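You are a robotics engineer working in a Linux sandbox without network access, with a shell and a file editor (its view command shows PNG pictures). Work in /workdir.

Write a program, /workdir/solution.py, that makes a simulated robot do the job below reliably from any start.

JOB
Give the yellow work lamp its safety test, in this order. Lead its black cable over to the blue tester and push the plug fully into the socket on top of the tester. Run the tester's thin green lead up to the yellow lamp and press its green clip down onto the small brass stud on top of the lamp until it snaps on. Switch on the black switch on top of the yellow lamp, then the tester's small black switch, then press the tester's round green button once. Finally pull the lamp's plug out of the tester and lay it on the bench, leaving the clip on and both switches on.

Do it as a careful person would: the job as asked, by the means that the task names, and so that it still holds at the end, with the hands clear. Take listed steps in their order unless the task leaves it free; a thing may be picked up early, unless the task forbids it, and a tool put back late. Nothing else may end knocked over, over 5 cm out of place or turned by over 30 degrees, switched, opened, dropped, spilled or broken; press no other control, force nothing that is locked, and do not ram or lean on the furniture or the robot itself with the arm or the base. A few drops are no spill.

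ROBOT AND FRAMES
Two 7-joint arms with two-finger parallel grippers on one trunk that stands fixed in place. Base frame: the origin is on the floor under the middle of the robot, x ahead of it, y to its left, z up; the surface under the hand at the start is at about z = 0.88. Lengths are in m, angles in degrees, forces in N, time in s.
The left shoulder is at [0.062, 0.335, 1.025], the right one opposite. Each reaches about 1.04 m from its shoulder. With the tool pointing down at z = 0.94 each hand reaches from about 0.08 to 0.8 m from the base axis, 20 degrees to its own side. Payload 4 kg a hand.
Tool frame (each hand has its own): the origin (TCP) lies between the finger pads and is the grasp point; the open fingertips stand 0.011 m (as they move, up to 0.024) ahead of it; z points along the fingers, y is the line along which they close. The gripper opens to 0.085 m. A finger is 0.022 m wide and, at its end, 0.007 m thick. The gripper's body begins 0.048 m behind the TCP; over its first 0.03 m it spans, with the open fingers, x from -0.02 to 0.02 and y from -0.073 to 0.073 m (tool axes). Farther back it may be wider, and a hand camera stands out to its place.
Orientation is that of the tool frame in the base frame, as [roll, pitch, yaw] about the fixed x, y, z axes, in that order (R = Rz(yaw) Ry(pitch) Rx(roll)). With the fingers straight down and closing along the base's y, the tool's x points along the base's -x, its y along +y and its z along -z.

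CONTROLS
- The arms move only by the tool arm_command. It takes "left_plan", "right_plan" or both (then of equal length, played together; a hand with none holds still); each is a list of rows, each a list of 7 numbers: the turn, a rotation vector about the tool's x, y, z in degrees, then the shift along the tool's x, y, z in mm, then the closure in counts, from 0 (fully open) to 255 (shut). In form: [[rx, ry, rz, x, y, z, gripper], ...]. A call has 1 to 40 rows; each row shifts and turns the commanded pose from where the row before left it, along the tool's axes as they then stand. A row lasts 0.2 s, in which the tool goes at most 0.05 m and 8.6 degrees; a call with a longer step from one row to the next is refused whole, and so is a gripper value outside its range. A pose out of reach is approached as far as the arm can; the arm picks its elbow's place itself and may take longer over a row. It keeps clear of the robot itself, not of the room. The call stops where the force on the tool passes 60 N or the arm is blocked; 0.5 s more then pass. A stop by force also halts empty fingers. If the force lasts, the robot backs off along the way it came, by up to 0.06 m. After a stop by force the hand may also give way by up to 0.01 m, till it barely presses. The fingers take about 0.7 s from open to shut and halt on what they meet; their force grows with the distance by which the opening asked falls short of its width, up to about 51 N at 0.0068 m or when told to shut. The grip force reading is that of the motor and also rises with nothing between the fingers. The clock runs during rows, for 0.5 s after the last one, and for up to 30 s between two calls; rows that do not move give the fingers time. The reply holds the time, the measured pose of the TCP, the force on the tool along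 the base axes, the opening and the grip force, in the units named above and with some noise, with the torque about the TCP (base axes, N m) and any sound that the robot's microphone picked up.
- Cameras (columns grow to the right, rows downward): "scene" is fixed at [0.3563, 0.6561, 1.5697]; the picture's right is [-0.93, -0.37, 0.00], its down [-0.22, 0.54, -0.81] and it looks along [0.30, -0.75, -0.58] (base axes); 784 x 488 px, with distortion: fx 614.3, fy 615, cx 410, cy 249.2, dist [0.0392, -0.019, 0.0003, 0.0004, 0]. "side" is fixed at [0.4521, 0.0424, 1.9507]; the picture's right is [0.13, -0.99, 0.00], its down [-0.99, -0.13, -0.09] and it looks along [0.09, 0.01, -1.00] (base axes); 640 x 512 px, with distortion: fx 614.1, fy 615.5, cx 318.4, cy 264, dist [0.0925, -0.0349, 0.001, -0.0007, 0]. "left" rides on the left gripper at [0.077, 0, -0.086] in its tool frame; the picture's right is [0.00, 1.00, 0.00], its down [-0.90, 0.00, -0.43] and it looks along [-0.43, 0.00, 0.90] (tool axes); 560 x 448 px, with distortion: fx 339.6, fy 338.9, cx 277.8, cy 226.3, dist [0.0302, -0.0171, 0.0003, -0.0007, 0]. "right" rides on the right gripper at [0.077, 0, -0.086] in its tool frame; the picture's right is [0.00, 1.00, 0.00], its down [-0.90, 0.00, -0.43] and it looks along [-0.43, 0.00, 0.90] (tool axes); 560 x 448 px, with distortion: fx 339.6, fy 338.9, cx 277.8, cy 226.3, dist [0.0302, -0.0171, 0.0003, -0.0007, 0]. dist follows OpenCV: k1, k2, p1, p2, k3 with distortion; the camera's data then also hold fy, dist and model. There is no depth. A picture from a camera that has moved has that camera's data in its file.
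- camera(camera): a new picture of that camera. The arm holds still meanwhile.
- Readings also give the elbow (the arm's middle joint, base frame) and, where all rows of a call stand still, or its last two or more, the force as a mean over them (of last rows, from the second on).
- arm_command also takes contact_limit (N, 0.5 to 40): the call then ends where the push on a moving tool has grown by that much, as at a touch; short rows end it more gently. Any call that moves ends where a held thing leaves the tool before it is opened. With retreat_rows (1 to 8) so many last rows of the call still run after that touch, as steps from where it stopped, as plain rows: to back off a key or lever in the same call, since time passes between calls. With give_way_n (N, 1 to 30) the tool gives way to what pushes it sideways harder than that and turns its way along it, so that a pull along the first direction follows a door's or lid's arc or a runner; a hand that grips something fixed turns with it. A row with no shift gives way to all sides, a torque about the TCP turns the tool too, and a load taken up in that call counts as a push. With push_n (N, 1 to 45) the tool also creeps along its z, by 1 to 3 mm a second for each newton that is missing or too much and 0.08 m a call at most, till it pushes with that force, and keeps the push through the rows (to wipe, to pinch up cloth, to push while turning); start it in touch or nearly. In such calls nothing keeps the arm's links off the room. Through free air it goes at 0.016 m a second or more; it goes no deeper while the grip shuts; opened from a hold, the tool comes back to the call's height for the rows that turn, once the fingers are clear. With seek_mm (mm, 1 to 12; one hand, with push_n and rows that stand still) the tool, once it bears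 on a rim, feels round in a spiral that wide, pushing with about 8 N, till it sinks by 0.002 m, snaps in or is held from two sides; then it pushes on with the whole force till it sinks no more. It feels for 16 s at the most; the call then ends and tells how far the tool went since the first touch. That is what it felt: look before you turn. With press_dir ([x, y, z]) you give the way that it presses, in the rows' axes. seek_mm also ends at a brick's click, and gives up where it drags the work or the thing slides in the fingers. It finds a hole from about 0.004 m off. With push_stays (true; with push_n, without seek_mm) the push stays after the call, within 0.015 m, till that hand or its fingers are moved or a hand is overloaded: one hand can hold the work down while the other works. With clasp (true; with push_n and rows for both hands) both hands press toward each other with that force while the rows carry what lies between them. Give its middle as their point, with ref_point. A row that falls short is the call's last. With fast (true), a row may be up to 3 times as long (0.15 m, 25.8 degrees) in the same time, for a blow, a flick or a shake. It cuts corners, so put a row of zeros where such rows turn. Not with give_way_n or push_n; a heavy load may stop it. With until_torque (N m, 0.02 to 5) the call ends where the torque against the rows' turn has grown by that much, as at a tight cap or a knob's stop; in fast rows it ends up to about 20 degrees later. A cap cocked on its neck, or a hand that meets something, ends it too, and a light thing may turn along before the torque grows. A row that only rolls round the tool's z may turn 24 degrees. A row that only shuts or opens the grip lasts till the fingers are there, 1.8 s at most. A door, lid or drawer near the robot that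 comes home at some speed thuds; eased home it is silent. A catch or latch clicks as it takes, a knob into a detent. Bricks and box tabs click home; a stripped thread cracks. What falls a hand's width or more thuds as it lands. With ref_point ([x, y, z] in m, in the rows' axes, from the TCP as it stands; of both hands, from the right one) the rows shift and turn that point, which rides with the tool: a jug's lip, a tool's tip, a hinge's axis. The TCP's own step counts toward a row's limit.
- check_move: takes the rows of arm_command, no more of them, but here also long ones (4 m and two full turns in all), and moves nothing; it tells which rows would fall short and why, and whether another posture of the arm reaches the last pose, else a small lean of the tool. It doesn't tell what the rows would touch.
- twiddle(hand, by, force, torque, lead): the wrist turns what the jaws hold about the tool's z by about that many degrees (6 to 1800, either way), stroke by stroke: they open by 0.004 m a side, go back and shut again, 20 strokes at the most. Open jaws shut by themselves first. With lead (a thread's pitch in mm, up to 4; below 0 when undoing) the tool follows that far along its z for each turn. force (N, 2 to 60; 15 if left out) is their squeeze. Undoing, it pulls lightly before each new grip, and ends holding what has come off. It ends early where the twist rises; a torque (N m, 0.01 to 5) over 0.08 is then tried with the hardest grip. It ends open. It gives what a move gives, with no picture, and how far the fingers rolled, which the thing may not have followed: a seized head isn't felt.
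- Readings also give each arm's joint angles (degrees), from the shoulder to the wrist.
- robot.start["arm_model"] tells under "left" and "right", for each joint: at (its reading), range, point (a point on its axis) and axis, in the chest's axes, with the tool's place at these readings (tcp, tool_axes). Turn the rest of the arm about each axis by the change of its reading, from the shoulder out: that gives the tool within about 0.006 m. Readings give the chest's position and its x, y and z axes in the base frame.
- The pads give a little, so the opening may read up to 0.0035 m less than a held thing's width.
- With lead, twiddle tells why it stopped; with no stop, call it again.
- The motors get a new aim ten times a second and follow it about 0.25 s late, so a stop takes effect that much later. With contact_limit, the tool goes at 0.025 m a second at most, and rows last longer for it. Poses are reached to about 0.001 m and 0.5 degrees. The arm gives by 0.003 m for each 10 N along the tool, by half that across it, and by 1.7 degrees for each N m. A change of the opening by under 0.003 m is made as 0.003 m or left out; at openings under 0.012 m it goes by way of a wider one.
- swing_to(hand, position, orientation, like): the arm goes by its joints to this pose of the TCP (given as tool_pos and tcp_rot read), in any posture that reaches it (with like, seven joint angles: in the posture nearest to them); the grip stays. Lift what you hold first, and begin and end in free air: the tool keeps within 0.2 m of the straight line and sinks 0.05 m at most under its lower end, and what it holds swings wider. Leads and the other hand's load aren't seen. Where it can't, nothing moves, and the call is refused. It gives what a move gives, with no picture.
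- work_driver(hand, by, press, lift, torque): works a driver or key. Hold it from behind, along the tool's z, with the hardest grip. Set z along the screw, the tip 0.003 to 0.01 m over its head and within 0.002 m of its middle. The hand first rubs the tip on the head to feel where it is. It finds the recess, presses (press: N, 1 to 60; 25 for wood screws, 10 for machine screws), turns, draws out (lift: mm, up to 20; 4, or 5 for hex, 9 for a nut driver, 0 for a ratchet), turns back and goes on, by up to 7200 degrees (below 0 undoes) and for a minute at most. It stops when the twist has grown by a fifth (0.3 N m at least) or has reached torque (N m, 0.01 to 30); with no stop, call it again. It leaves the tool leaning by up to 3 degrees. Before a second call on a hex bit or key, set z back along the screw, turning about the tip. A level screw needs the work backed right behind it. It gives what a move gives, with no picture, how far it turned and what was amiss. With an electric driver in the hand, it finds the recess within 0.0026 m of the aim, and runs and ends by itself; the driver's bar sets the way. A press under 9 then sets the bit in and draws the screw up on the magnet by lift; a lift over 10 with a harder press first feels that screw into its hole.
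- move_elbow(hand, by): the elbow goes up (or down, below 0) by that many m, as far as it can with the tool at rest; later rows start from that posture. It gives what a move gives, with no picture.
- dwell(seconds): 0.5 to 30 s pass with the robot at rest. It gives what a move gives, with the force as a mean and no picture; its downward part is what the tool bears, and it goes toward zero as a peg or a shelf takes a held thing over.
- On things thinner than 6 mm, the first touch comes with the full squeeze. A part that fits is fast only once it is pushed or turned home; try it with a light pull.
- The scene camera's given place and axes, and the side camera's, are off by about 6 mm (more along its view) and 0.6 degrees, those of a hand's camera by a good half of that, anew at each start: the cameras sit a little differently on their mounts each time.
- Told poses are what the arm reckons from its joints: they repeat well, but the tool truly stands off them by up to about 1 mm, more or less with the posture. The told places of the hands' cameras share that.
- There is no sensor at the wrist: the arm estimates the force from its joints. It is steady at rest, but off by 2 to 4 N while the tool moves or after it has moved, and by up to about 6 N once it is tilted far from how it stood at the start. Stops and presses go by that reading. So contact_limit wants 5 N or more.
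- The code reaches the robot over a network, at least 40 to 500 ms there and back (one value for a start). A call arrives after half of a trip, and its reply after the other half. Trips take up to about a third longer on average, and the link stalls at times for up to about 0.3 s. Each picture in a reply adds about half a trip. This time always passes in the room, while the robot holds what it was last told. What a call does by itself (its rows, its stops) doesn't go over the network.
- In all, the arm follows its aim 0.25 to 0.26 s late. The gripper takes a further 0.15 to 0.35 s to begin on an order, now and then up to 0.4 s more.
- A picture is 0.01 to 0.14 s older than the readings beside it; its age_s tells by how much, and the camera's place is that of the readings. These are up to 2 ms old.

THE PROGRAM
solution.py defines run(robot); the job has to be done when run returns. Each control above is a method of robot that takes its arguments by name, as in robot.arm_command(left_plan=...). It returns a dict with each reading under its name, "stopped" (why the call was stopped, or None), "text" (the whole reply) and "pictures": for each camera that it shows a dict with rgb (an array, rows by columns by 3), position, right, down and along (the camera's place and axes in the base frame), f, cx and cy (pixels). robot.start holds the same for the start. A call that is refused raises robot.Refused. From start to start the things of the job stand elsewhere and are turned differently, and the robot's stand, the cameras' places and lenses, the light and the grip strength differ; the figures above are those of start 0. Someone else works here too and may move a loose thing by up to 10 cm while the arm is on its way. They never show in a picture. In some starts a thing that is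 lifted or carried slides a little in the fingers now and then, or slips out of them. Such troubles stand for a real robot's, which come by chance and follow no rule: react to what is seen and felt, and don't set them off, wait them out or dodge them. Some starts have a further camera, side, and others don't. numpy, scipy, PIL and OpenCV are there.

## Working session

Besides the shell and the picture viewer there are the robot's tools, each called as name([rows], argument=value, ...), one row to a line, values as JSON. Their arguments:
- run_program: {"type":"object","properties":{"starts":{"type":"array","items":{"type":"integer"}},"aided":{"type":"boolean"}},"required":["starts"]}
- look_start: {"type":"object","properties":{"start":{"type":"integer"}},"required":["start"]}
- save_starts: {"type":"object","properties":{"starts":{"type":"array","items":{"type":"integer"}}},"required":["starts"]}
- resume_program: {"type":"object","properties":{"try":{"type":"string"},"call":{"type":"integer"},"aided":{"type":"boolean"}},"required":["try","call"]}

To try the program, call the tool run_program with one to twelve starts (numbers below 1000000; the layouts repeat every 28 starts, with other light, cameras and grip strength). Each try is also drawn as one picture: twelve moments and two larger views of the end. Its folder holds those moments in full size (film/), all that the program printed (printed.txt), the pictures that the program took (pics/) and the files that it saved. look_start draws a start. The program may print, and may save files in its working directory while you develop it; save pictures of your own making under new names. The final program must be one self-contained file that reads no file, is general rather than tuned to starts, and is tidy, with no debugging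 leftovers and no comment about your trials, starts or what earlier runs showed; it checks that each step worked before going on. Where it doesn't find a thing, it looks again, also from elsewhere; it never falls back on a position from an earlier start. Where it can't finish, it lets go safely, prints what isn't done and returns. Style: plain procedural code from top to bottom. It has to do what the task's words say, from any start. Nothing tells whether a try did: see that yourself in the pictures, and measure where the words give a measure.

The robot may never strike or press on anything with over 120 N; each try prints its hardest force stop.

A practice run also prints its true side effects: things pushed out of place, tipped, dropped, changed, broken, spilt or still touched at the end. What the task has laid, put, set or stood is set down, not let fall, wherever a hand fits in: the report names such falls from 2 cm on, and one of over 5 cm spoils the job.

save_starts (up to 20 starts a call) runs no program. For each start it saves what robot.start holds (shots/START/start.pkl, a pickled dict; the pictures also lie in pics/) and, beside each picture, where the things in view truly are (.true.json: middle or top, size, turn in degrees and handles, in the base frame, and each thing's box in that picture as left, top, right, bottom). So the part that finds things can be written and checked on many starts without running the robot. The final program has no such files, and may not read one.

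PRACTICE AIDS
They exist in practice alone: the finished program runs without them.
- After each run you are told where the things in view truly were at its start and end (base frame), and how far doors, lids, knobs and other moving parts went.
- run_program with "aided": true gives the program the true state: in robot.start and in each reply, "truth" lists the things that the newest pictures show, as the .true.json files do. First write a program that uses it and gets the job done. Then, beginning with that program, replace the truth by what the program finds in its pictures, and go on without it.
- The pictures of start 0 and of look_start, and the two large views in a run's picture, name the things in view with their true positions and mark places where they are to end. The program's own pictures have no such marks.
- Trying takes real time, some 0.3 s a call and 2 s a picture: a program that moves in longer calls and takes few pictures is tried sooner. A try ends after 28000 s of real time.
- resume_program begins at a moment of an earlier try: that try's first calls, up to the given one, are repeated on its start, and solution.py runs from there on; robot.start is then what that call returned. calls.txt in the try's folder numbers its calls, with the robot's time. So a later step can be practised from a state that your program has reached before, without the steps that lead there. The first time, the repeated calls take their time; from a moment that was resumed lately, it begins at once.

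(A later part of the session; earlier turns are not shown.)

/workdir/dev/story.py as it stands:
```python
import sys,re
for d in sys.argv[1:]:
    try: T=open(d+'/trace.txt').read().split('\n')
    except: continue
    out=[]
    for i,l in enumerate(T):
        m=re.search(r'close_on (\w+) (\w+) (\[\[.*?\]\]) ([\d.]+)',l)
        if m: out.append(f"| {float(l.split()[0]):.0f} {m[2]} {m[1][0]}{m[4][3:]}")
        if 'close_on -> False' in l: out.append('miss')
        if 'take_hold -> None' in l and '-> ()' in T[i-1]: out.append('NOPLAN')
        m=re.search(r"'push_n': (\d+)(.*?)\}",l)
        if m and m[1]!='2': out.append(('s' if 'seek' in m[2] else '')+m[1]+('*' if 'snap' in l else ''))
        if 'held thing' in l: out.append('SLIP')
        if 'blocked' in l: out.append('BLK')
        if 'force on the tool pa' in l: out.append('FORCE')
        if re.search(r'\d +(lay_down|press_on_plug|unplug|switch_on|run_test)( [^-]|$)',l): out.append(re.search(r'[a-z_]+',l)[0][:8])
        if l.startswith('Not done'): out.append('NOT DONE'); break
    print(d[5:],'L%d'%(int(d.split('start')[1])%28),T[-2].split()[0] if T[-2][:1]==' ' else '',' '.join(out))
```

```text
start 375: the program ran to its end; ended at 273 s after 139 calls; force stops 0; side effects: none; picture: runs/044_start375/film.png
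truly, at the start (base frame, m): yellow task lamp plug middle [0.918, -0.083, 0.902], turned -173.0 degrees; test outlet on top of the appliance tester middle [0.65, -0.245, 0.958], turned 90.0 degrees; yellow task lamp middle [0.882, 0.081, 0.967], turned 83.0 degrees; yellow task lamp switch middle [0.887, 0.08, 1.06], turned to -0.0 degrees (shut 0.0, open 60.0); appliance tester power switch middle [0.615, -0.085, 0.95], turned to -0.0 degrees (shut 0.0, open 60.0); appliance tester test button middle [0.62, -0.14, 0.944], slid to -0.0 (shut 0.0, open 0.004); red task lamp switch middle [0.695, 0.38, 1.06], turned to -0.0 degrees (shut 0.0, open 60.0); red task lamp middle [0.7, 0.38, 0.967], turned -90.0 degrees; green earth clip middle [0.57, 0.07, 0.897], turned -90.0 degrees; white flex offcut middle [0.432, -0.025, 0.883]; earth test lead middle [0.509, -0.084, 0.883]; voltage pen switch middle [0.467, -0.383, 0.908], turned to -0.0 degrees (shut 0.0, open 60.0)
truly, at the end (base frame, m): yellow task lamp plug middle [0.851, -0.121, 0.9], turned -118.0 degrees; test outlet on top of the appliance tester middle [0.65, -0.245, 0.958], turned 90.0 degrees; yellow task lamp middle [0.883, 0.082, 0.967], turned 94.0 degrees; yellow task lamp switch middle [0.878, 0.081, 1.06], turned to 60.0 degrees (shut 0.0, open 60.0); appliance tester power switch middle [0.625, -0.085, 0.95], turned to 60.0 degrees (shut 0.0, open 60.0); appliance tester test button middle [0.62, -0.14, 0.944], slid to -0.0 (shut 0.0, open 0.004); red task lamp switch middle [0.695, 0.38, 1.06], turned to -0.0 degrees (shut 0.0, open 60.0); voltage pen switch middle [0.467, -0.383, 0.908], turned to -0.0 degrees (shut 0.0, open 60.0); voltage pen middle [0.457, -0.435, 0.891], turned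 170.0 degrees; red task lamp middle [0.7, 0.38, 0.967], turned -90.0 degrees; cross screwdriver middle [0.803, -0.3, 1.465], turned -92.0 degrees; ceiling rose middle [0.81, 0.26, 1.467], turned -89.0 degrees
truly, parts that move: yellow task lamp switch turns from 0 (shut) to 60 (open) degrees: -0 at the start, -0 to 60 on the way, 60 at the end; appliance tester power switch turns from 0 (shut) to 60 (open) degrees: -0 at the start, -0 to 60 on the way, 60 at the end; appliance tester test button slides from 0 (shut) to 4 (open) mm: -0 at the start, -0 to 2.8 on the way, -0 at the end; red task lamp switch turns from 0 (shut) to 60 (open) degrees: -0 at the start, -0 to -0 on the way, -0 at the end; voltage pen switch turns from 0 (shut) to 60 (open) degrees: -0 at the start, -0 to -0 on the way, -0 at the end; electrician bench second drawer slides from 0 (shut) to 340 (open) mm: 0 at the start, 0 to 0 on the way, 0 at the end; electrician bench first drawer slides from 0 (shut) to 340 (open) mm: 0 at the start, 0 to 0 on the way, 0 at the end
Done: find the tester and the lamp
Done: plug the lamp into the tester
Done: snap the clip onto the stud
Done: switch the lamp on
Done: switch the tester on
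Done: press the test button
Done: unplug the lamp and lay the plug on the bench
Done: see that the clip and both switches are still on

start 379: the program ran to its end; ended at 419 s after 190 calls; force stops 0; side effects: none; picture: runs/044_start379/film.png
truly, at the start (base frame, m): yellow task lamp plug middle [0.796, 0.187, 0.902], turned -40.0 degrees; test outlet on top of the appliance tester middle [0.6, -0.245, 0.958], turned 90.0 degrees; yellow task lamp middle [0.718, 0.075, 0.967], turned 167.0 degrees; yellow task lamp switch middle [0.719, 0.08, 1.06], turned to -0.0 degrees (shut 0.0, open 60.0); appliance tester power switch middle [0.565, -0.085, 0.95], turned to -0.0 degrees (shut 0.0, open 60.0); appliance tester test button middle [0.57, -0.14, 0.944], slid to -0.0 (shut 0.0, open 0.004); earth test lead middle [0.459, -0.084, 0.883]; white flex offcut middle [0.382, -0.025, 0.883]; green earth clip middle [0.52, 0.07, 0.897], turned -90.0 degrees; voltage pen switch middle [0.417, -0.383, 0.908], turned to -0.0 degrees (shut 0.0, open 60.0); red task lamp switch middle [0.645, 0.38, 1.06], turned to -0.0 degrees (shut 0.0, open 60.0)
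truly, at the end (base frame, m): yellow task lamp plug middle [0.793, -0.124, 0.899], turned -73.0 degrees; test outlet on top of the appliance tester middle [0.6, -0.245, 0.958], turned 90.0 degrees; yellow task lamp middle [0.667, 0.063, 0.967], turned -140.0 degrees; yellow task lamp switch middle [0.671, 0.059, 1.06], turned to 60.0 degrees (shut 0.0, open 60.0); appliance tester power switch middle [0.575, -0.085, 0.95], turned to 60.0 degrees (shut 0.0, open 60.0); appliance tester test button middle [0.57, -0.14, 0.944], slid to -0.0 (shut 0.0, open 0.004); red task lamp switch middle [0.645, 0.38, 1.06], turned to -0.0 degrees (shut 0.0, open 60.0); voltage pen switch middle [0.417, -0.383, 0.908], turned to -0.0 degrees (shut 0.0, open 60.0); red task lamp middle [0.65, 0.38, 0.967], turned -90.0 degrees; voltage pen middle [0.407, -0.435, 0.891], turned 170.0 degrees; cross screwdriver middle [0.753, -0.3, 1.465], turned -92.0 degrees; ceiling rose middle [0.76, 0.36, 1.467], turned -89.0 degrees; ceiling rose middle [0.76, 0.26, 1.467], turned -89.0 degrees; box of cable clips middle [0.747, -0.492, 1.472], turned -92.0 degrees; green earth clip middle [0.637, 0.038, 1.071], turned -52.0 degrees; ceiling rose middle [0.76, 0.16, 1.467], turned -88.0 degrees
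truly, parts that move: yellow task lamp switch turns from 0 (shut) to 60 (open) degrees: -0 at the start, -0 to 60 on the way, 60 at the end; appliance tester power switch turns from 0 (shut) to 60 (open) degrees: -0 at the start, -0 to 60 on the way, 60 at the end; appliance tester test button slides from 0 (shut) to 4 (open) mm: -0 at the start, -0 to 3.6 on the way, -0 at the end; voltage pen switch turns from 0 (shut) to 60 (open) degrees: -0 at the start, -0 to -0 on the way, -0 at the end; red task lamp switch turns from 0 (shut) to 60 (open) degrees: -0 at the start, -0 to -0 on the way, -0 at the end; electrician bench first drawer slides from 0 (shut) to 340 (open) mm: 0 at the start, 0 to 0 on the way, 0 at the end; electrician bench second drawer slides from 0 (shut) to 340 (open) mm: 0 at the start, 0 to 0 on the way, 0 at the end
Done: find the tester and the lamp
Done: plug the lamp into the tester
Done: snap the clip onto the stud
Done: switch the lamp on
Done: switch the tester on
Done: press the test button
Done: unplug the lamp and lay the plug on the bench
Done: see that the clip and both switches are still on

start 384: the program ran to its end; ended at 608 s after 236 calls; force stops 0; side effects: none; picture: runs/044_start384/film.png
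truly, at the start (base frame, m): yellow task lamp plug middle [0.742, 0.139, 0.898], turned -145.0 degrees; test outlet on top of the appliance tester middle [0.55, -0.245, 0.958], turned 90.0 degrees; yellow task lamp middle [0.765, 0.007, 0.967], turned -55.0 degrees; yellow task lamp switch middle [0.761, 0.004, 1.06], turned to -0.0 degrees (shut 0.0, open 60.0); appliance tester power switch middle [0.515, -0.085, 0.95], turned to -0.0 degrees (shut 0.0, open 60.0); appliance tester test button middle [0.52, -0.14, 0.944], slid to -0.0 (shut 0.0, open 0.004); red task lamp switch middle [0.595, 0.38, 1.06], turned to -0.0 degrees (shut 0.0, open 60.0); red task lamp middle [0.6, 0.38, 0.967], turned -90.0 degrees; green earth clip middle [0.47, 0.07, 0.897], turned -90.0 degrees; earth test lead middle [0.409, -0.084, 0.883]; electrician bench first drawer middle [0.476, 0.16, 0.762], slid to 0.0 (shut 0.0, open 0.34); white flex offcut middle [0.332, -0.025, 0.883]; voltage pen switch middle [0.367, -0.382, 0.908], turned to -0.0 degrees (shut 0.0, open 60.0); cross screwdriver middle [0.703, -0.3, 1.465], turned -92.0 degrees; yellow task lamp lead middle [0.695, 0.136, 0.92]; hank of earth sleeving middle [0.717, -0.095, 1.461], turned -90.0 degrees
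truly, at the end (base frame, m): yellow task lamp plug middle [0.669, -0.088, 0.902], turned -134.0 degrees; test outlet on top of the appliance tester middle [0.55, -0.245, 0.958], turned 90.0 degrees; yellow task lamp middle [0.763, 0.007, 0.967], turned -55.0 degrees; yellow task lamp switch middle [0.767, 0.01, 1.06], turned to 60.0 degrees (shut 0.0, open 60.0); appliance tester power switch middle [0.525, -0.085, 0.95], turned to 60.0 degrees (shut 0.0, open 60.0); appliance tester test button middle [0.52, -0.14, 0.944], slid to -0.0 (shut 0.0, open 0.004); red task lamp switch middle [0.595, 0.38, 1.06], turned to -0.0 degrees (shut 0.0, open 60.0); cross screwdriver middle [0.703, -0.3, 1.465], turned -92.0 degrees; red task lamp middle [0.6, 0.38, 0.967], turned -90.0 degrees; voltage pen switch middle [0.367, -0.382, 0.908], turned to -0.0 degrees (shut 0.0, open 60.0); voltage pen middle [0.358, -0.435, 0.891], turned 170.0 degrees; ceiling rose middle [0.71, 0.16, 1.467], turned -88.0 degrees; heat gun lead middle [0.712, -0.578, 1.041]; hank of earth sleeving middle [0.717, -0.095, 1.461], turned -90.0 degrees
truly, parts that move: yellow task lamp switch turns from 0 (shut) to 60 (open) degrees: -0 at the start, -0 to 60 on the way, 60 at the end; appliance tester power switch turns from 0 (shut) to 60 (open) degrees: -0 at the start, -0 to 60 on the way, 60 at the end; appliance tester test button slides from 0 (shut) to 4 (open) mm: -0 at the start, -0 to 4 on the way, -0 at the end; red task lamp switch turns from 0 (shut) to 60 (open) degrees: -0 at the start, -0 to -0 on the way, -0 at the end; electrician bench first drawer slides from 0 (shut) to 340 (open) mm: 0 at the start, 0 to 0 on the way, 0 at the end; voltage pen switch turns from 0 (shut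) to 60 (open) degrees: -0 at the start, -0 to -0 on the way, -0 at the end; electrician bench second drawer slides from 0 (shut) to 340 (open) mm: 0 at the start, 0 to 0 on the way, 0 at the end; heat gun dial turns from 0 (shut) to 120 (open) degrees: 0 at the start, 0 to 0 on the way, 0 at the end
Done: find the tester and the lamp
Done: plug the lamp into the tester
Done: snap the clip onto the stud
Done: switch the lamp on
Done: switch the tester on
Done: press the test button
Done: unplug the lamp and lay the plug on the bench
Done: see that the clip and both switches are still on

start 386: the program ran to its end; ended at 269 s after 133 calls; force stops 0; side effects: none; picture: runs/044_start386/film.png
truly, at the start (base frame, m): yellow task lamp plug middle [0.833, -0.133, 0.902], turned -99.0 degrees; test outlet on top of the appliance tester middle [0.6, -0.195, 0.958], turned 90.0 degrees; yellow task lamp middle [0.846, 0.197, 0.967], turned -6.0 degrees; yellow task lamp switch middle [0.846, 0.192, 1.06], turned to -0.0 degrees (shut 0.0, open 60.0); appliance tester power switch middle [0.565, -0.035, 0.95], turned to -0.0 degrees (shut 0.0, open 60.0); appliance tester test button middle [0.57, -0.09, 0.944], slid to -0.0 (shut 0.0, open 0.004); voltage pen switch middle [0.417, -0.333, 0.908], turned to -0.0 degrees (shut 0.0, open 60.0); voltage pen middle [0.407, -0.385, 0.891], turned 170.0 degrees; earth test lead middle [0.459, -0.034, 0.883]; electrician bench second drawer middle [0.526, -0.312, 0.762], slid to 0.0 (shut 0.0, open 0.34); white flex offcut middle [0.382, 0.025, 0.883]; green earth clip middle [0.52, 0.12, 0.897], turned -90.0 degrees; heat gun lead middle [0.762, -0.528, 1.041]
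truly, at the end (base frame, m): yellow task lamp plug middle [0.739, -0.029, 0.897], turned -76.0 degrees; test outlet on top of the appliance tester middle [0.6, -0.195, 0.958], turned 90.0 degrees; yellow task lamp middle [0.846, 0.197, 0.967], turned -6.0 degrees; yellow task lamp switch middle [0.846, 0.201, 1.06], turned to 60.0 degrees (shut 0.0, open 60.0); appliance tester power switch middle [0.575, -0.035, 0.95], turned to 60.0 degrees (shut 0.0, open 60.0); appliance tester test button middle [0.57, -0.09, 0.944], slid to -0.0 (shut 0.0, open 0.004); heat gun dial middle [0.505, -0.6, 1.095], turned to 0.0 degrees (shut 0.0, open 120.0); red task lamp switch middle [0.645, 0.43, 1.06], turned to -0.0 degrees (shut 0.0, open 60.0); voltage pen switch middle [0.417, -0.333, 0.908], turned to -0.0 degrees (shut 0.0, open 60.0); voltage pen middle [0.407, -0.385, 0.891], turned 170.0 degrees; red task lamp middle [0.65, 0.43, 0.967], turned -90.0 degrees; ceiling rose middle [0.76, 0.31, 1.467], turned -89.0 degrees; cross screwdriver middle [0.753, -0.25, 1.465], turned -92.0 degrees; ceiling rose middle [0.76, 0.21, 1.467], turned -88.0 degrees; heat gun lead middle [0.762, -0.528, 1.041]
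truly, parts that move: yellow task lamp switch turns from 0 (shut) to 60 (open) degrees: -0 at the start, -0 to 60 on the way, 60 at the end; appliance tester power switch turns from 0 (shut) to 60 (open) degrees: -0 at the start, -0 to 60 on the way, 60 at the end; appliance tester test button slides from 0 (shut) to 4 (open) mm: -0 at the start, -0 to 3.6 on the way, -0 at the end; voltage pen switch turns from 0 (shut) to 60 (open) degrees: -0 at the start, -0 to -0 on the way, -0 at the end; electrician bench second drawer slides from 0 (shut) to 340 (open) mm: 0 at the start, 0 to 0 on the way, 0 at the end; red task lamp switch turns from 0 (shut) to 60 (open) degrees: -0 at the start, -0 to -0 on the way, -0 at the end; electrician bench first drawer slides from 0 (shut) to 340 (open) mm: 0 at the start, 0 to 0 on the way, 0 at the end; heat gun dial turns from 0 (shut) to 120 (open) degrees: 0 at the start, 0 to 0 on the way, 0 at the end
Done: find the tester and the lamp
Done: plug the lamp into the tester
Done: snap the clip onto the stud
Done: switch the lamp on
Done: switch the tester on
Done: press the test button
Done: unplug the lamp and lay the plug on the bench
Done: see that the clip and both switches are still on

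start 364: the program ran to its end; ended at 325 s after 155 calls; force stops 0; side effects: none; picture: runs/044_start364/film.png
truly, at the start (base frame, m): yellow task lamp plug middle [0.871, 0.069, 0.902], turned 174.0 degrees; test outlet on top of the appliance tester middle [0.6, -0.195, 0.958], turned 90.0 degrees; yellow task lamp middle [0.613, 0.248, 0.967], turned 11.0 degrees; yellow task lamp switch middle [0.614, 0.243, 1.06], turned to -0.0 degrees (shut 0.0, open 60.0); appliance tester power switch middle [0.565, -0.035, 0.95], turned to -0.0 degrees (shut 0.0, open 60.0); appliance tester test button middle [0.57, -0.09, 0.944], slid to -0.0 (shut 0.0, open 0.004); voltage pen switch middle [0.417, -0.333, 0.908], turned to -0.0 degrees (shut 0.0, open 60.0); voltage pen middle [0.407, -0.385, 0.891], turned 170.0 degrees; earth test lead middle [0.459, -0.034, 0.883]; electrician bench second drawer middle [0.526, -0.312, 0.762], slid to 0.0 (shut 0.0, open 0.34); white flex offcut middle [0.382, 0.025, 0.883]; green earth clip middle [0.52, 0.12, 0.897], turned -90.0 degrees; heat gun lead middle [0.762, -0.528, 1.041]
truly, at the end (base frame, m): yellow task lamp plug middle [0.752, -0.025, 0.902], turned 127.0 degrees; test outlet on top of the appliance tester middle [0.6, -0.195, 0.958], turned 90.0 degrees; yellow task lamp middle [0.613, 0.248, 0.967], turned 11.0 degrees; yellow task lamp switch middle [0.612, 0.253, 1.06], turned to 60.0 degrees (shut 0.0, open 60.0); appliance tester power switch middle [0.575, -0.035, 0.95], turned to 60.0 degrees (shut 0.0, open 60.0); appliance tester test button middle [0.57, -0.09, 0.944], slid to -0.0 (shut 0.0, open 0.004); heat gun dial middle [0.505, -0.6, 1.095], turned to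 0.0 degrees (shut 0.0, open 120.0); red task lamp switch middle [0.645, 0.43, 1.06], turned to -0.0 degrees (shut 0.0, open 60.0); green earth clip middle [0.652, 0.256, 1.071], turned -10.0 degrees; voltage pen switch middle [0.417, -0.333, 0.908], turned to -0.0 degrees (shut 0.0, open 60.0); voltage pen middle [0.407, -0.385, 0.891], turned 170.0 degrees; red task lamp middle [0.65, 0.43, 0.967], turned -90.0 degrees; box of cable clips middle [0.747, -0.442, 1.472], turned -92.0 degrees; cross screwdriver middle [0.753, -0.25, 1.465], turned -92.0 degrees; ceiling rose middle [0.76, 0.21, 1.467], turned -88.0 degrees; heat gun lead middle [0.762, -0.528, 1.041]
truly, parts that move: yellow task lamp switch turns from 0 (shut) to 60 (open) degrees: -0 at the start, -0 to 60 on the way, 60 at the end; appliance tester power switch turns from 0 (shut) to 60 (open) degrees: -0 at the start, -0 to 60 on the way, 60 at the end; appliance tester test button slides from 0 (shut) to 4 (open) mm: -0 at the start, -0 to 3 on the way, -0 at the end; voltage pen switch turns from 0 (shut) to 60 (open) degrees: -0 at the start, -0 to -0 on the way, -0 at the end; electrician bench second drawer slides from 0 (shut) to 340 (open) mm: 0 at the start, 0 to 0 on the way, 0 at the end; red task lamp switch turns from 0 (shut) to 60 (open) degrees: -0 at the start, -0 to -0 on the way, -0 at the end; electrician bench first drawer slides from 0 (shut) to 340 (open) mm: 0 at the start, 0 to 0 on the way, 0 at the end; heat gun dial turns from 0 (shut) to 120 (open) degrees: 0 at the start, 0 to 0 on the way, 0 at the end
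Done: find the tester and the lamp
Done: plug the lamp into the tester
Done: snap the clip onto the stud
Done: switch the lamp on
Done: switch the tester on
Done: press the test button
Done: unplug the lamp and lay the plug on the bench
Done: see that the clip and both switches are still on

start 366: the program ran to its end; ended at 312 s after 156 calls; force stops 0; side effects: none; picture: runs/044_start366/film.png
truly, at the start (base frame, m): yellow task lamp plug middle [0.744, 0.128, 0.902], turned 169.0 degrees; test outlet on top of the appliance tester middle [0.55, -0.195, 0.958], turned 90.0 degrees; yellow task lamp middle [0.548, 0.254, 0.967], turned -26.0 degrees; yellow task lamp switch middle [0.546, 0.25, 1.06], turned to -0.0 degrees (shut 0.0, open 60.0); appliance tester power switch middle [0.515, -0.035, 0.95], turned to -0.0 degrees (shut 0.0, open 60.0); appliance tester test button middle [0.52, -0.09, 0.944], slid to -0.0 (shut 0.0, open 0.004); voltage pen switch middle [0.367, -0.333, 0.908], turned to -0.0 degrees (shut 0.0, open 60.0); voltage pen middle [0.357, -0.385, 0.891], turned 170.0 degrees; heat gun dial middle [0.455, -0.6, 1.095], turned to 0.0 degrees (shut 0.0, open 120.0); electrician bench second drawer middle [0.476, -0.312, 0.762], slid to 0.0 (shut 0.0, open 0.34); earth test lead middle [0.409, -0.034, 0.883]; heat gun lead middle [0.712, -0.528, 1.041]; green earth clip middle [0.47, 0.12, 0.897], turned -90.0 degrees; ceiling rose middle [0.71, 0.21, 1.467], turned -88.0 degrees; white flex offcut middle [0.332, 0.025, 0.883]; red task lamp switch middle [0.595, 0.43, 1.06], turned to -0.0 degrees (shut 0.0, open 60.0)
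truly, at the end (base frame, m): yellow task lamp plug middle [0.695, -0.029, 0.902], turned 140.0 degrees; test outlet on top of the appliance tester middle [0.55, -0.195, 0.958], turned 90.0 degrees; yellow task lamp middle [0.548, 0.254, 0.967], turned -26.0 degrees; yellow task lamp switch middle [0.55, 0.258, 1.06], turned to 60.0 degrees (shut 0.0, open 60.0); appliance tester power switch middle [0.525, -0.035, 0.95], turned to 60.0 degrees (shut 0.0, open 60.0); appliance tester test button middle [0.52, -0.09, 0.944], slid to -0.0 (shut 0.0, open 0.004); red task lamp switch middle [0.595, 0.43, 1.06], turned to -0.0 degrees (shut 0.0, open 60.0); green earth clip middle [0.584, 0.236, 1.071], turned -47.0 degrees; heat gun dial middle [0.455, -0.6, 1.095], turned to 0.0 degrees (shut 0.0, open 120.0); ceiling rose middle [0.71, 0.41, 1.467], turned -89.0 degrees; ceiling rose middle [0.71, 0.31, 1.467], turned -89.0 degrees; red task lamp middle [0.6, 0.43, 0.967], turned -90.0 degrees; cross screwdriver middle [0.703, -0.25, 1.465], turned -92.0 degrees; voltage pen switch middle [0.367, -0.333, 0.908], turned to -0.0 degrees (shut 0.0, open 60.0); ceiling rose middle [0.71, 0.21, 1.467], turned -88.0 degrees; voltage pen middle [0.357, -0.385, 0.891], turned 170.0 degrees
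truly, parts that move: yellow task lamp switch turns from 0 (shut) to 60 (open) degrees: -0 at the start, -0 to 60 on the way, 60 at the end; appliance tester power switch turns from 0 (shut) to 60 (open) degrees: -0 at the start, -0 to 60 on the way, 60 at the end; appliance tester test button slides from 0 (shut) to 4 (open) mm: -0 at the start, -0 to 3.6 on the way, -0 at the end; voltage pen switch turns from 0 (shut) to 60 (open) degrees: -0 at the start, -0 to -0 on the way, -0 at the end; heat gun dial turns from 0 (shut) to 120 (open) degrees: 0 at the start, 0 to 0 on the way, 0 at the end; electrician bench second drawer slides from 0 (shut) to 340 (open) mm: 0 at the start, 0 to 0 on the way, 0 at the end; red task lamp switch turns from 0 (shut) to 60 (open) degrees: -0 at the start, -0 to -0 on the way, -0 at the end; electrician bench first drawer slides from 0 (shut) to 340 (open) mm: 0 at the start, 0 to 0 on the way, 0 at the end
Done: find the tester and the lamp
Done: plug the lamp into the tester
Done: snap the clip onto the stud
Done: switch the lamp on
Done: switch the tester on
Done: press the test button
Done: unplug the lamp and lay the plug on the bench
Done: see that the clip and both switches are still on

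start 371: the program ran to its end; ended at 279 s after 139 calls; force stops 0; side effects: none; picture: runs/044_start371/film.png
truly, at the start (base frame, m): yellow task lamp plug middle [0.822, 0.161, 0.902], turned -116.0 degrees; test outlet on top of the appliance tester middle [0.55, -0.195, 0.958], turned 90.0 degrees; yellow task lamp middle [0.55, 0.272, 0.967], turned 169.0 degrees; yellow task lamp switch middle [0.551, 0.277, 1.06], turned to -0.0 degrees (shut 0.0, open 60.0); appliance tester power switch middle [0.515, -0.035, 0.95], turned to -0.0 degrees (shut 0.0, open 60.0); appliance tester test button middle [0.52, -0.09, 0.944], slid to -0.0 (shut 0.0, open 0.004); voltage pen switch middle [0.367, -0.333, 0.908], turned to -0.0 degrees (shut 0.0, open 60.0); voltage pen middle [0.357, -0.385, 0.891], turned 170.0 degrees; electrician bench second drawer middle [0.476, -0.312, 0.762], slid to 0.0 (shut 0.0, open 0.34); earth test lead middle [0.409, -0.034, 0.883]; heat gun lead middle [0.712, -0.528, 1.041]; red task lamp switch middle [0.595, 0.43, 1.06], turned to -0.0 degrees (shut 0.0, open 60.0); green earth clip middle [0.47, 0.12, 0.897], turned -90.0 degrees; white flex offcut middle [0.332, 0.025, 0.883]; ceiling rose middle [0.71, 0.21, 1.467], turned -88.0 degrees; ceiling rose middle [0.71, 0.31, 1.467], turned -89.0 degrees
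truly, at the end (base frame, m): yellow task lamp plug middle [0.698, -0.075, 0.902], turned -129.0 degrees; test outlet on top of the appliance tester middle [0.55, -0.195, 0.958], turned 90.0 degrees; yellow task lamp middle [0.55, 0.272, 0.967], turned 169.0 degrees; yellow task lamp switch middle [0.549, 0.267, 1.06], turned to 60.0 degrees (shut 0.0, open 60.0); appliance tester power switch middle [0.525, -0.035, 0.95], turned to 60.0 degrees (shut 0.0, open 60.0); appliance tester test button middle [0.52, -0.09, 0.944], slid to -0.0 (shut 0.0, open 0.004); green earth clip middle [0.511, 0.28, 1.071], turned -31.0 degrees; red task lamp switch middle [0.595, 0.43, 1.06], turned to -0.0 degrees (shut 0.0, open 60.0); heat gun dial middle [0.455, -0.6, 1.095], turned to 0.0 degrees (shut 0.0, open 120.0); ceiling rose middle [0.71, 0.31, 1.467], turned -89.0 degrees; box of cable clips middle [0.697, -0.442, 1.472], turned -92.0 degrees; red task lamp middle [0.6, 0.43, 0.967], turned -90.0 degrees; cross screwdriver middle [0.703, -0.25, 1.465], turned -92.0 degrees; voltage pen switch middle [0.367, -0.333, 0.908], turned to -0.0 degrees (shut 0.0, open 60.0); ceiling rose middle [0.71, 0.21, 1.467], turned -88.0 degrees; voltage pen middle [0.357, -0.385, 0.891], turned 170.0 degrees
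truly, parts that move: yellow task lamp switch turns from 0 (shut) to 60 (open) degrees: -0 at the start, -0 to 60 on the way, 60 at the end; appliance tester power switch turns from 0 (shut) to 60 (open) degrees: -0 at the start, -0 to 60 on the way, 60 at the end; appliance tester test button slides from 0 (shut) to 4 (open) mm: -0 at the start, -0 to 3 on the way, -0 at the end; voltage pen switch turns from 0 (shut) to 60 (open) degrees: -0 at the start, -0 to -0 on the way, -0 at the end; electrician bench second drawer slides from 0 (shut) to 340 (open) mm: 0 at the start, 0 to 0 on the way, 0 at the end; red task lamp switch turns from 0 (shut) to 60 (open) degrees: -0 at the start, -0 to -0 on the way, -0 at the end; electrician bench first drawer slides from 0 (shut) to 340 (open) mm: 0 at the start, 0 to 0 on the way, 0 at the end; heat gun dial turns from 0 (shut) to 120 (open) degrees: 0 at the start, 0 to 0 on the way, 0 at the end
Done: find the tester and the lamp
Done: plug the lamp into the tester
Done: snap the clip onto the stud
Done: switch the lamp on
Done: switch the tester on
Done: press the test button
Done: unplug the lamp and lay the plug on the bench
Done: see that the clip and both switches are still on

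start 377: the program ran to its end; ended at 268 s after 138 calls; force stops 0; side effects: none; picture: runs/044_start377/film.png
truly, at the start (base frame, m): yellow task lamp plug middle [0.706, -0.009, 0.901], turned 52.0 degrees; test outlet on top of the appliance tester middle [0.55, -0.195, 0.958], turned 90.0 degrees; yellow task lamp middle [0.61, 0.126, 0.967], turned 88.0 degrees; yellow task lamp switch middle [0.615, 0.126, 1.06], turned to -0.0 degrees (shut 0.0, open 60.0); appliance tester power switch middle [0.515, -0.035, 0.95], turned to -0.0 degrees (shut 0.0, open 60.0); appliance tester test button middle [0.52, -0.09, 0.944], slid to -0.0 (shut 0.0, open 0.004); voltage pen switch middle [0.367, -0.333, 0.908], turned to -0.0 degrees (shut 0.0, open 60.0); voltage pen middle [0.357, -0.385, 0.891], turned 170.0 degrees; red task lamp switch middle [0.595, 0.43, 1.06], turned to -0.0 degrees (shut 0.0, open 60.0); red task lamp middle [0.6, 0.43, 0.967], turned -90.0 degrees; green earth clip middle [0.47, 0.12, 0.897], turned -90.0 degrees; electrician bench second drawer middle [0.476, -0.312, 0.762], slid to 0.0 (shut 0.0, open 0.34); earth test lead middle [0.409, -0.034, 0.883]; white flex offcut middle [0.332, 0.025, 0.883]; heat gun lead middle [0.712, -0.528, 1.041]; electrician bench first drawer middle [0.476, 0.209, 0.762], slid to 0.0 (shut 0.0, open 0.34)
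truly, at the end (base frame, m): yellow task lamp plug middle [0.706, -0.085, 0.901], turned 81.0 degrees; test outlet on top of the appliance tester middle [0.55, -0.195, 0.958], turned 90.0 degrees; yellow task lamp middle [0.61, 0.125, 0.967], turned 88.0 degrees; yellow task lamp switch middle [0.605, 0.126, 1.06], turned to 60.0 degrees (shut 0.0, open 60.0); appliance tester power switch middle [0.525, -0.035, 0.95], turned to 60.0 degrees (shut 0.0, open 60.0); appliance tester test button middle [0.52, -0.09, 0.944], slid to -0.0 (shut 0.0, open 0.004); red task lamp switch middle [0.595, 0.43, 1.06], turned to -0.0 degrees (shut 0.0, open 60.0); heat gun dial middle [0.455, -0.6, 1.095], turned to 0.0 degrees (shut 0.0, open 120.0); green earth clip middle [0.611, 0.165, 1.071], turned -70.0 degrees; red task lamp middle [0.6, 0.43, 0.967], turned -90.0 degrees; cross screwdriver middle [0.703, -0.25, 1.465], turned -92.0 degrees; voltage pen switch middle [0.367, -0.333, 0.908], turned to -0.0 degrees (shut 0.0, open 60.0); voltage pen middle [0.357, -0.385, 0.891], turned 170.0 degrees; heat gun lead middle [0.712, -0.528, 1.041]
truly, parts that move: yellow task lamp switch turns from 0 (shut) to 60 (open) degrees: -0 at the start, -0 to 60 on the way, 60 at the end; appliance tester power switch turns from 0 (shut) to 60 (open) degrees: -0 at the start, -0 to 60 on the way, 60 at the end; appliance tester test button slides from 0 (shut) to 4 (open) mm: -0 at the start, -0 to 3.1 on the way, -0 at the end; voltage pen switch turns from 0 (shut) to 60 (open) degrees: -0 at the start, -0 to -0 on the way, -0 at the end; red task lamp switch turns from 0 (shut) to 60 (open) degrees: -0 at the start, -0 to -0 on the way, -0 at the end; electrician bench second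 drawer slides from 0 (shut) to 340 (open) mm: 0 at the start, 0 to 0 on the way, 0 at the end; electrician bench first drawer slides from 0 (shut) to 340 (open) mm: 0 at the start, 0 to 0 on the way, 0 at the end; heat gun dial turns from 0 (shut) to 120 (open) degrees: 0 at the start, 0 to 0 on the way, 0 at the end
Done: find the tester and the lamp
Done: plug the lamp into the tester
Done: snap the clip onto the stud
Done: switch the lamp on
Done: switch the tester on
Done: press the test button
Done: unplug the lamp and lay the plug on the bench
Done: see that the clip and both switches are still on

start 381: the program ran to its end; ended at 321 s after 139 calls; force stops 0; side effects: none; picture: runs/044_start381/film.png
truly, at the start (base frame, m): yellow task lamp plug middle [0.797, 0.086, 0.902], turned 80.0 degrees; test outlet on top of the appliance tester middle [0.55, -0.195, 0.958], turned 90.0 degrees; yellow task lamp middle [0.553, 0.233, 0.967], turned -173.0 degrees; yellow task lamp switch middle [0.552, 0.238, 1.06], turned to -0.0 degrees (shut 0.0, open 60.0); appliance tester power switch middle [0.515, -0.035, 0.95], turned to -0.0 degrees (shut 0.0, open 60.0); appliance tester test button middle [0.52, -0.09, 0.944], slid to -0.0 (shut 0.0, open 0.004); voltage pen switch middle [0.367, -0.333, 0.908], turned to -0.0 degrees (shut 0.0, open 60.0); voltage pen middle [0.357, -0.385, 0.891], turned 170.0 degrees; electrician bench second drawer middle [0.476, -0.312, 0.762], slid to 0.0 (shut 0.0, open 0.34); earth test lead middle [0.409, -0.034, 0.883]; heat gun lead middle [0.712, -0.528, 1.041]; green earth clip middle [0.47, 0.12, 0.897], turned -90.0 degrees; ceiling rose middle [0.71, 0.21, 1.467], turned -88.0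 degrees; white flex offcut middle [0.332, 0.025, 0.883]; hank of earth sleeving middle [0.717, 0.075, 1.461], turned -90.0 degrees; red task lamp switch middle [0.595, 0.43, 1.06], turned to -0.0 degrees (shut 0.0, open 60.0)
truly, at the end (base frame, m): yellow task lamp plug middle [0.704, -0.075, 0.902], turned 73.0 degrees; test outlet on top of the appliance tester middle [0.55, -0.195, 0.958], turned 90.0 degrees; yellow task lamp middle [0.553, 0.232, 0.967], turned -172.0 degrees; yellow task lamp switch middle [0.553, 0.227, 1.06], turned to 60.0 degrees (shut 0.0, open 60.0); appliance tester power switch middle [0.525, -0.035, 0.95], turned to 60.0 degrees (shut 0.0, open 60.0); appliance tester test button middle [0.52, -0.09, 0.944], slid to -0.0 (shut 0.0, open 0.004); green earth clip middle [0.513, 0.227, 1.071], turned -50.0 degrees; red task lamp switch middle [0.595, 0.43, 1.06], turned to -0.0 degrees (shut 0.0, open 60.0); heat gun dial middle [0.455, -0.6, 1.095], turned to 0.0 degrees (shut 0.0, open 120.0); ceiling rose middle [0.71, 0.31, 1.467], turned -89.0 degrees; red task lamp middle [0.6, 0.43, 0.967], turned -90.0 degrees; cross screwdriver middle [0.703, -0.25, 1.465], turned -92.0 degrees; voltage pen switch middle [0.367, -0.333, 0.908], turned to -0.0 degrees (shut 0.0, open 60.0); ceiling rose middle [0.71, 0.21, 1.467], turned -88.0 degrees; voltage pen middle [0.357, -0.385, 0.891], turned 170.0 degrees; heat gun lead middle [0.712, -0.528, 1.041]
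truly, parts that move: yellow task lamp switch turns from 0 (shut) to 60 (open) degrees: -0 at the start, -0 to 60 on the way, 60 at the end; appliance tester power switch turns from 0 (shut) to 60 (open) degrees: -0 at the start, -0 to 60 on the way, 60 at the end; appliance tester test button slides from 0 (shut) to 4 (open) mm: -0 at the start, -0 to 3.6 on the way, -0 at the end; voltage pen switch turns from 0 (shut) to 60 (open) degrees: -0 at the start, -0 to -0 on the way, -0 at the end; electrician bench second drawer slides from 0 (shut) to 340 (open) mm: 0 at the start, 0 to 0 on the way, 0 at the end; red task lamp switch turns from 0 (shut) to 60 (open) degrees: -0 at the start, -0 to -0 on the way, -0 at the end; heat gun dial turns from 0 (shut) to 120 (open) degrees: 0 at the start, 0 to 0 on the way, 0 at the end; electrician bench first drawer slides from 0 (shut) to 340 (open) mm: 0 at the start, 0 to 0 on the way, 0 at the end
Done: find the tester and the lamp
Done: plug the lamp into the tester
Done: snap the clip onto the stud
Done: switch the lamp on
Done: switch the tester on
Done: press the test button
Done: unplug the lamp and lay the plug on the bench
Done: see that the clip and both switches are still on
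```

```bash
cd /workdir; cmp solution.py /tmp/sol_before.py && echo same; ls runs/044_start411 runs/044_start411/film; ls runs/044_start411/pics | tail -12; python3 dev/story.py runs/044* 2>&1 | cut -c1-260 | head -80
```

```text
same
runs/044_start411:
calls.txt
film
film.png
pics
printed.txt
solution.py

runs/044_start411/film:
00_0s.png
01_27s.png
02_60s.png
03_83s.png
04_104s.png
05_142s.png
06_190s.png
07_239s.png
08_321s.png
09_378s.png
10_468s.png
11_543s.png
264_left.json
264_left.png
265_right.json
265_right.png
269_right.json
269_right.png
272_right.json
272_right.png
275_right.json
275_right.png
279_left.json
279_left.png
```

View /workdir/runs/044_start411/film.png

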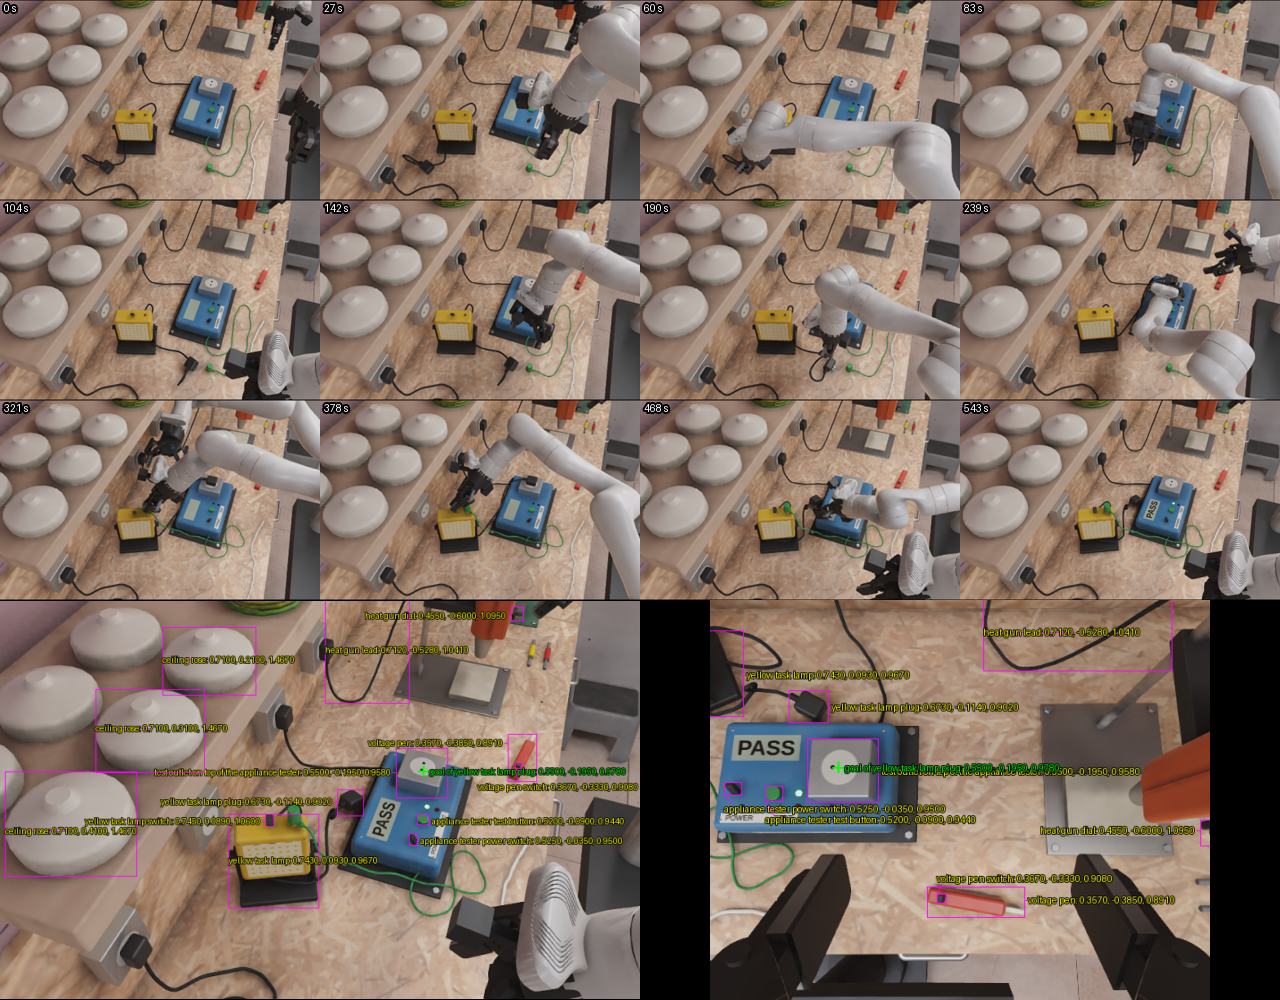

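View /workdir/runs/044_start379/film.png

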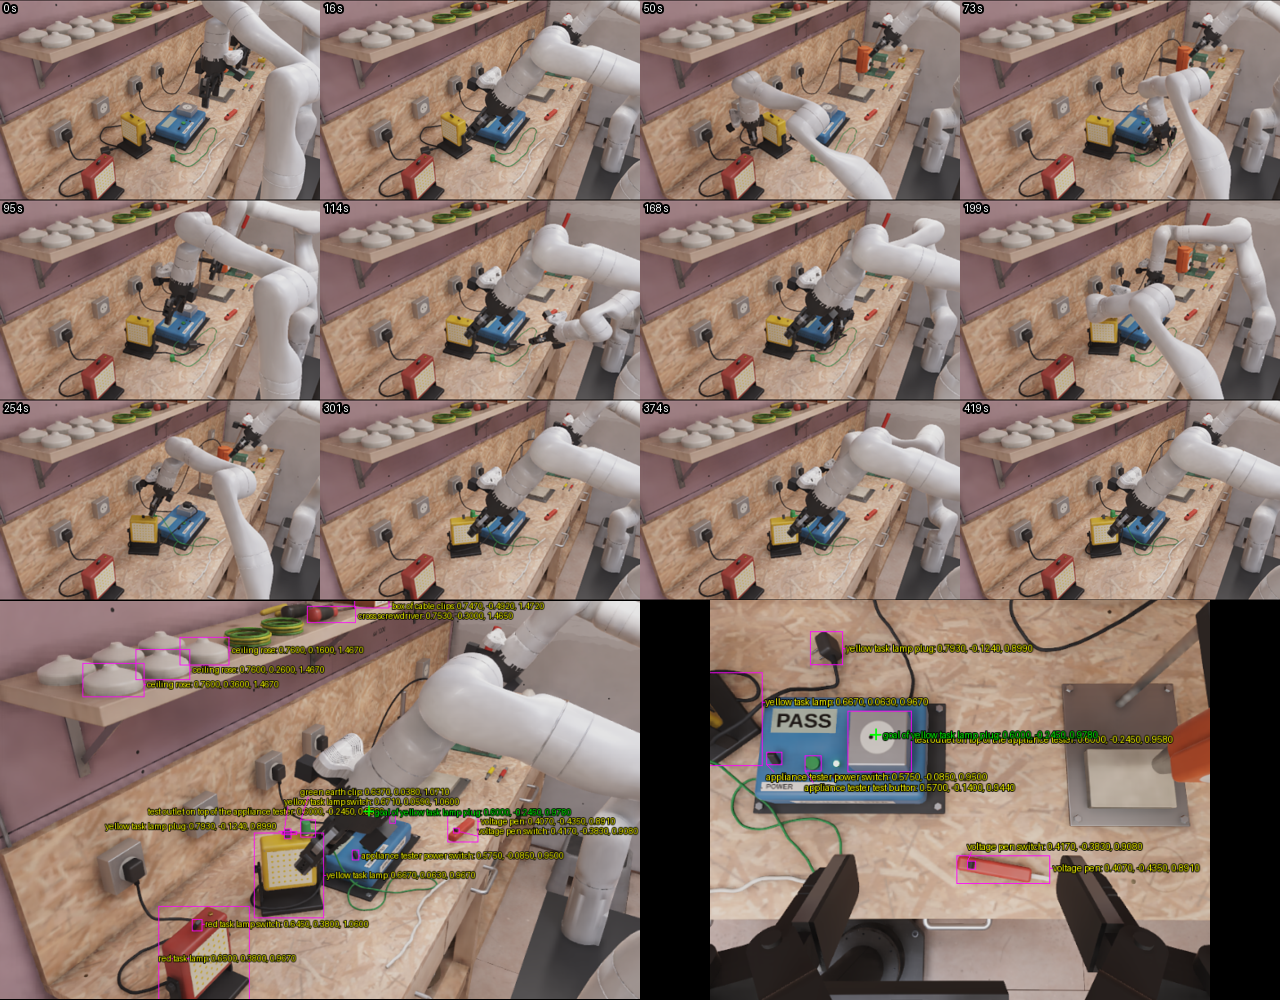

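```bash
cd /workdir; cat > /tmp/lastpics.py <<'E'
import sys,glob,os
from PIL import Image, ImageDraw
out=sys.argv[1]; n=int(sys.argv[2]); runs=sys.argv[3:]
W,H=400,320
sheet=Image.new('RGB',(W*n,H*len(runs)))
for r,run in enumerate(runs):
    pics=sorted(glob.glob(f'runs/{run}/pics/*.png'))[-n:]
    for c,p in enumerate(pics):
        im=Image.open(p).convert('RGB').resize((W,H))
        ImageDraw.Draw(im).text((4,4),run+' '+os.path.basename(p),fill=(0,255,255))
        sheet.paste(im,(c*W,r*H))
sheet.save(out)
E
python3 /tmp/lastpics.py /tmp/a.png 4 044_start375 044_start384 044_start386 044_start411; for s in 375 384 386 411 368 379; do echo $s; grep -c . runs/044_start$s/calls.txt; grep -i "heard\|snap\|thud" runs/044_start$s/calls.txt | cut -c1-200 | head -12; done; head -5 runs/044_start375/calls.txt | cut -c1-250
```

```text
375
139
384
236
386
133
411
243
368
174
379
190
1 1.4 s arm_command
2 10.5 s swing_to
3 18.4 s swing_to
4 18.4 s camera
5 18.5 s camera
```

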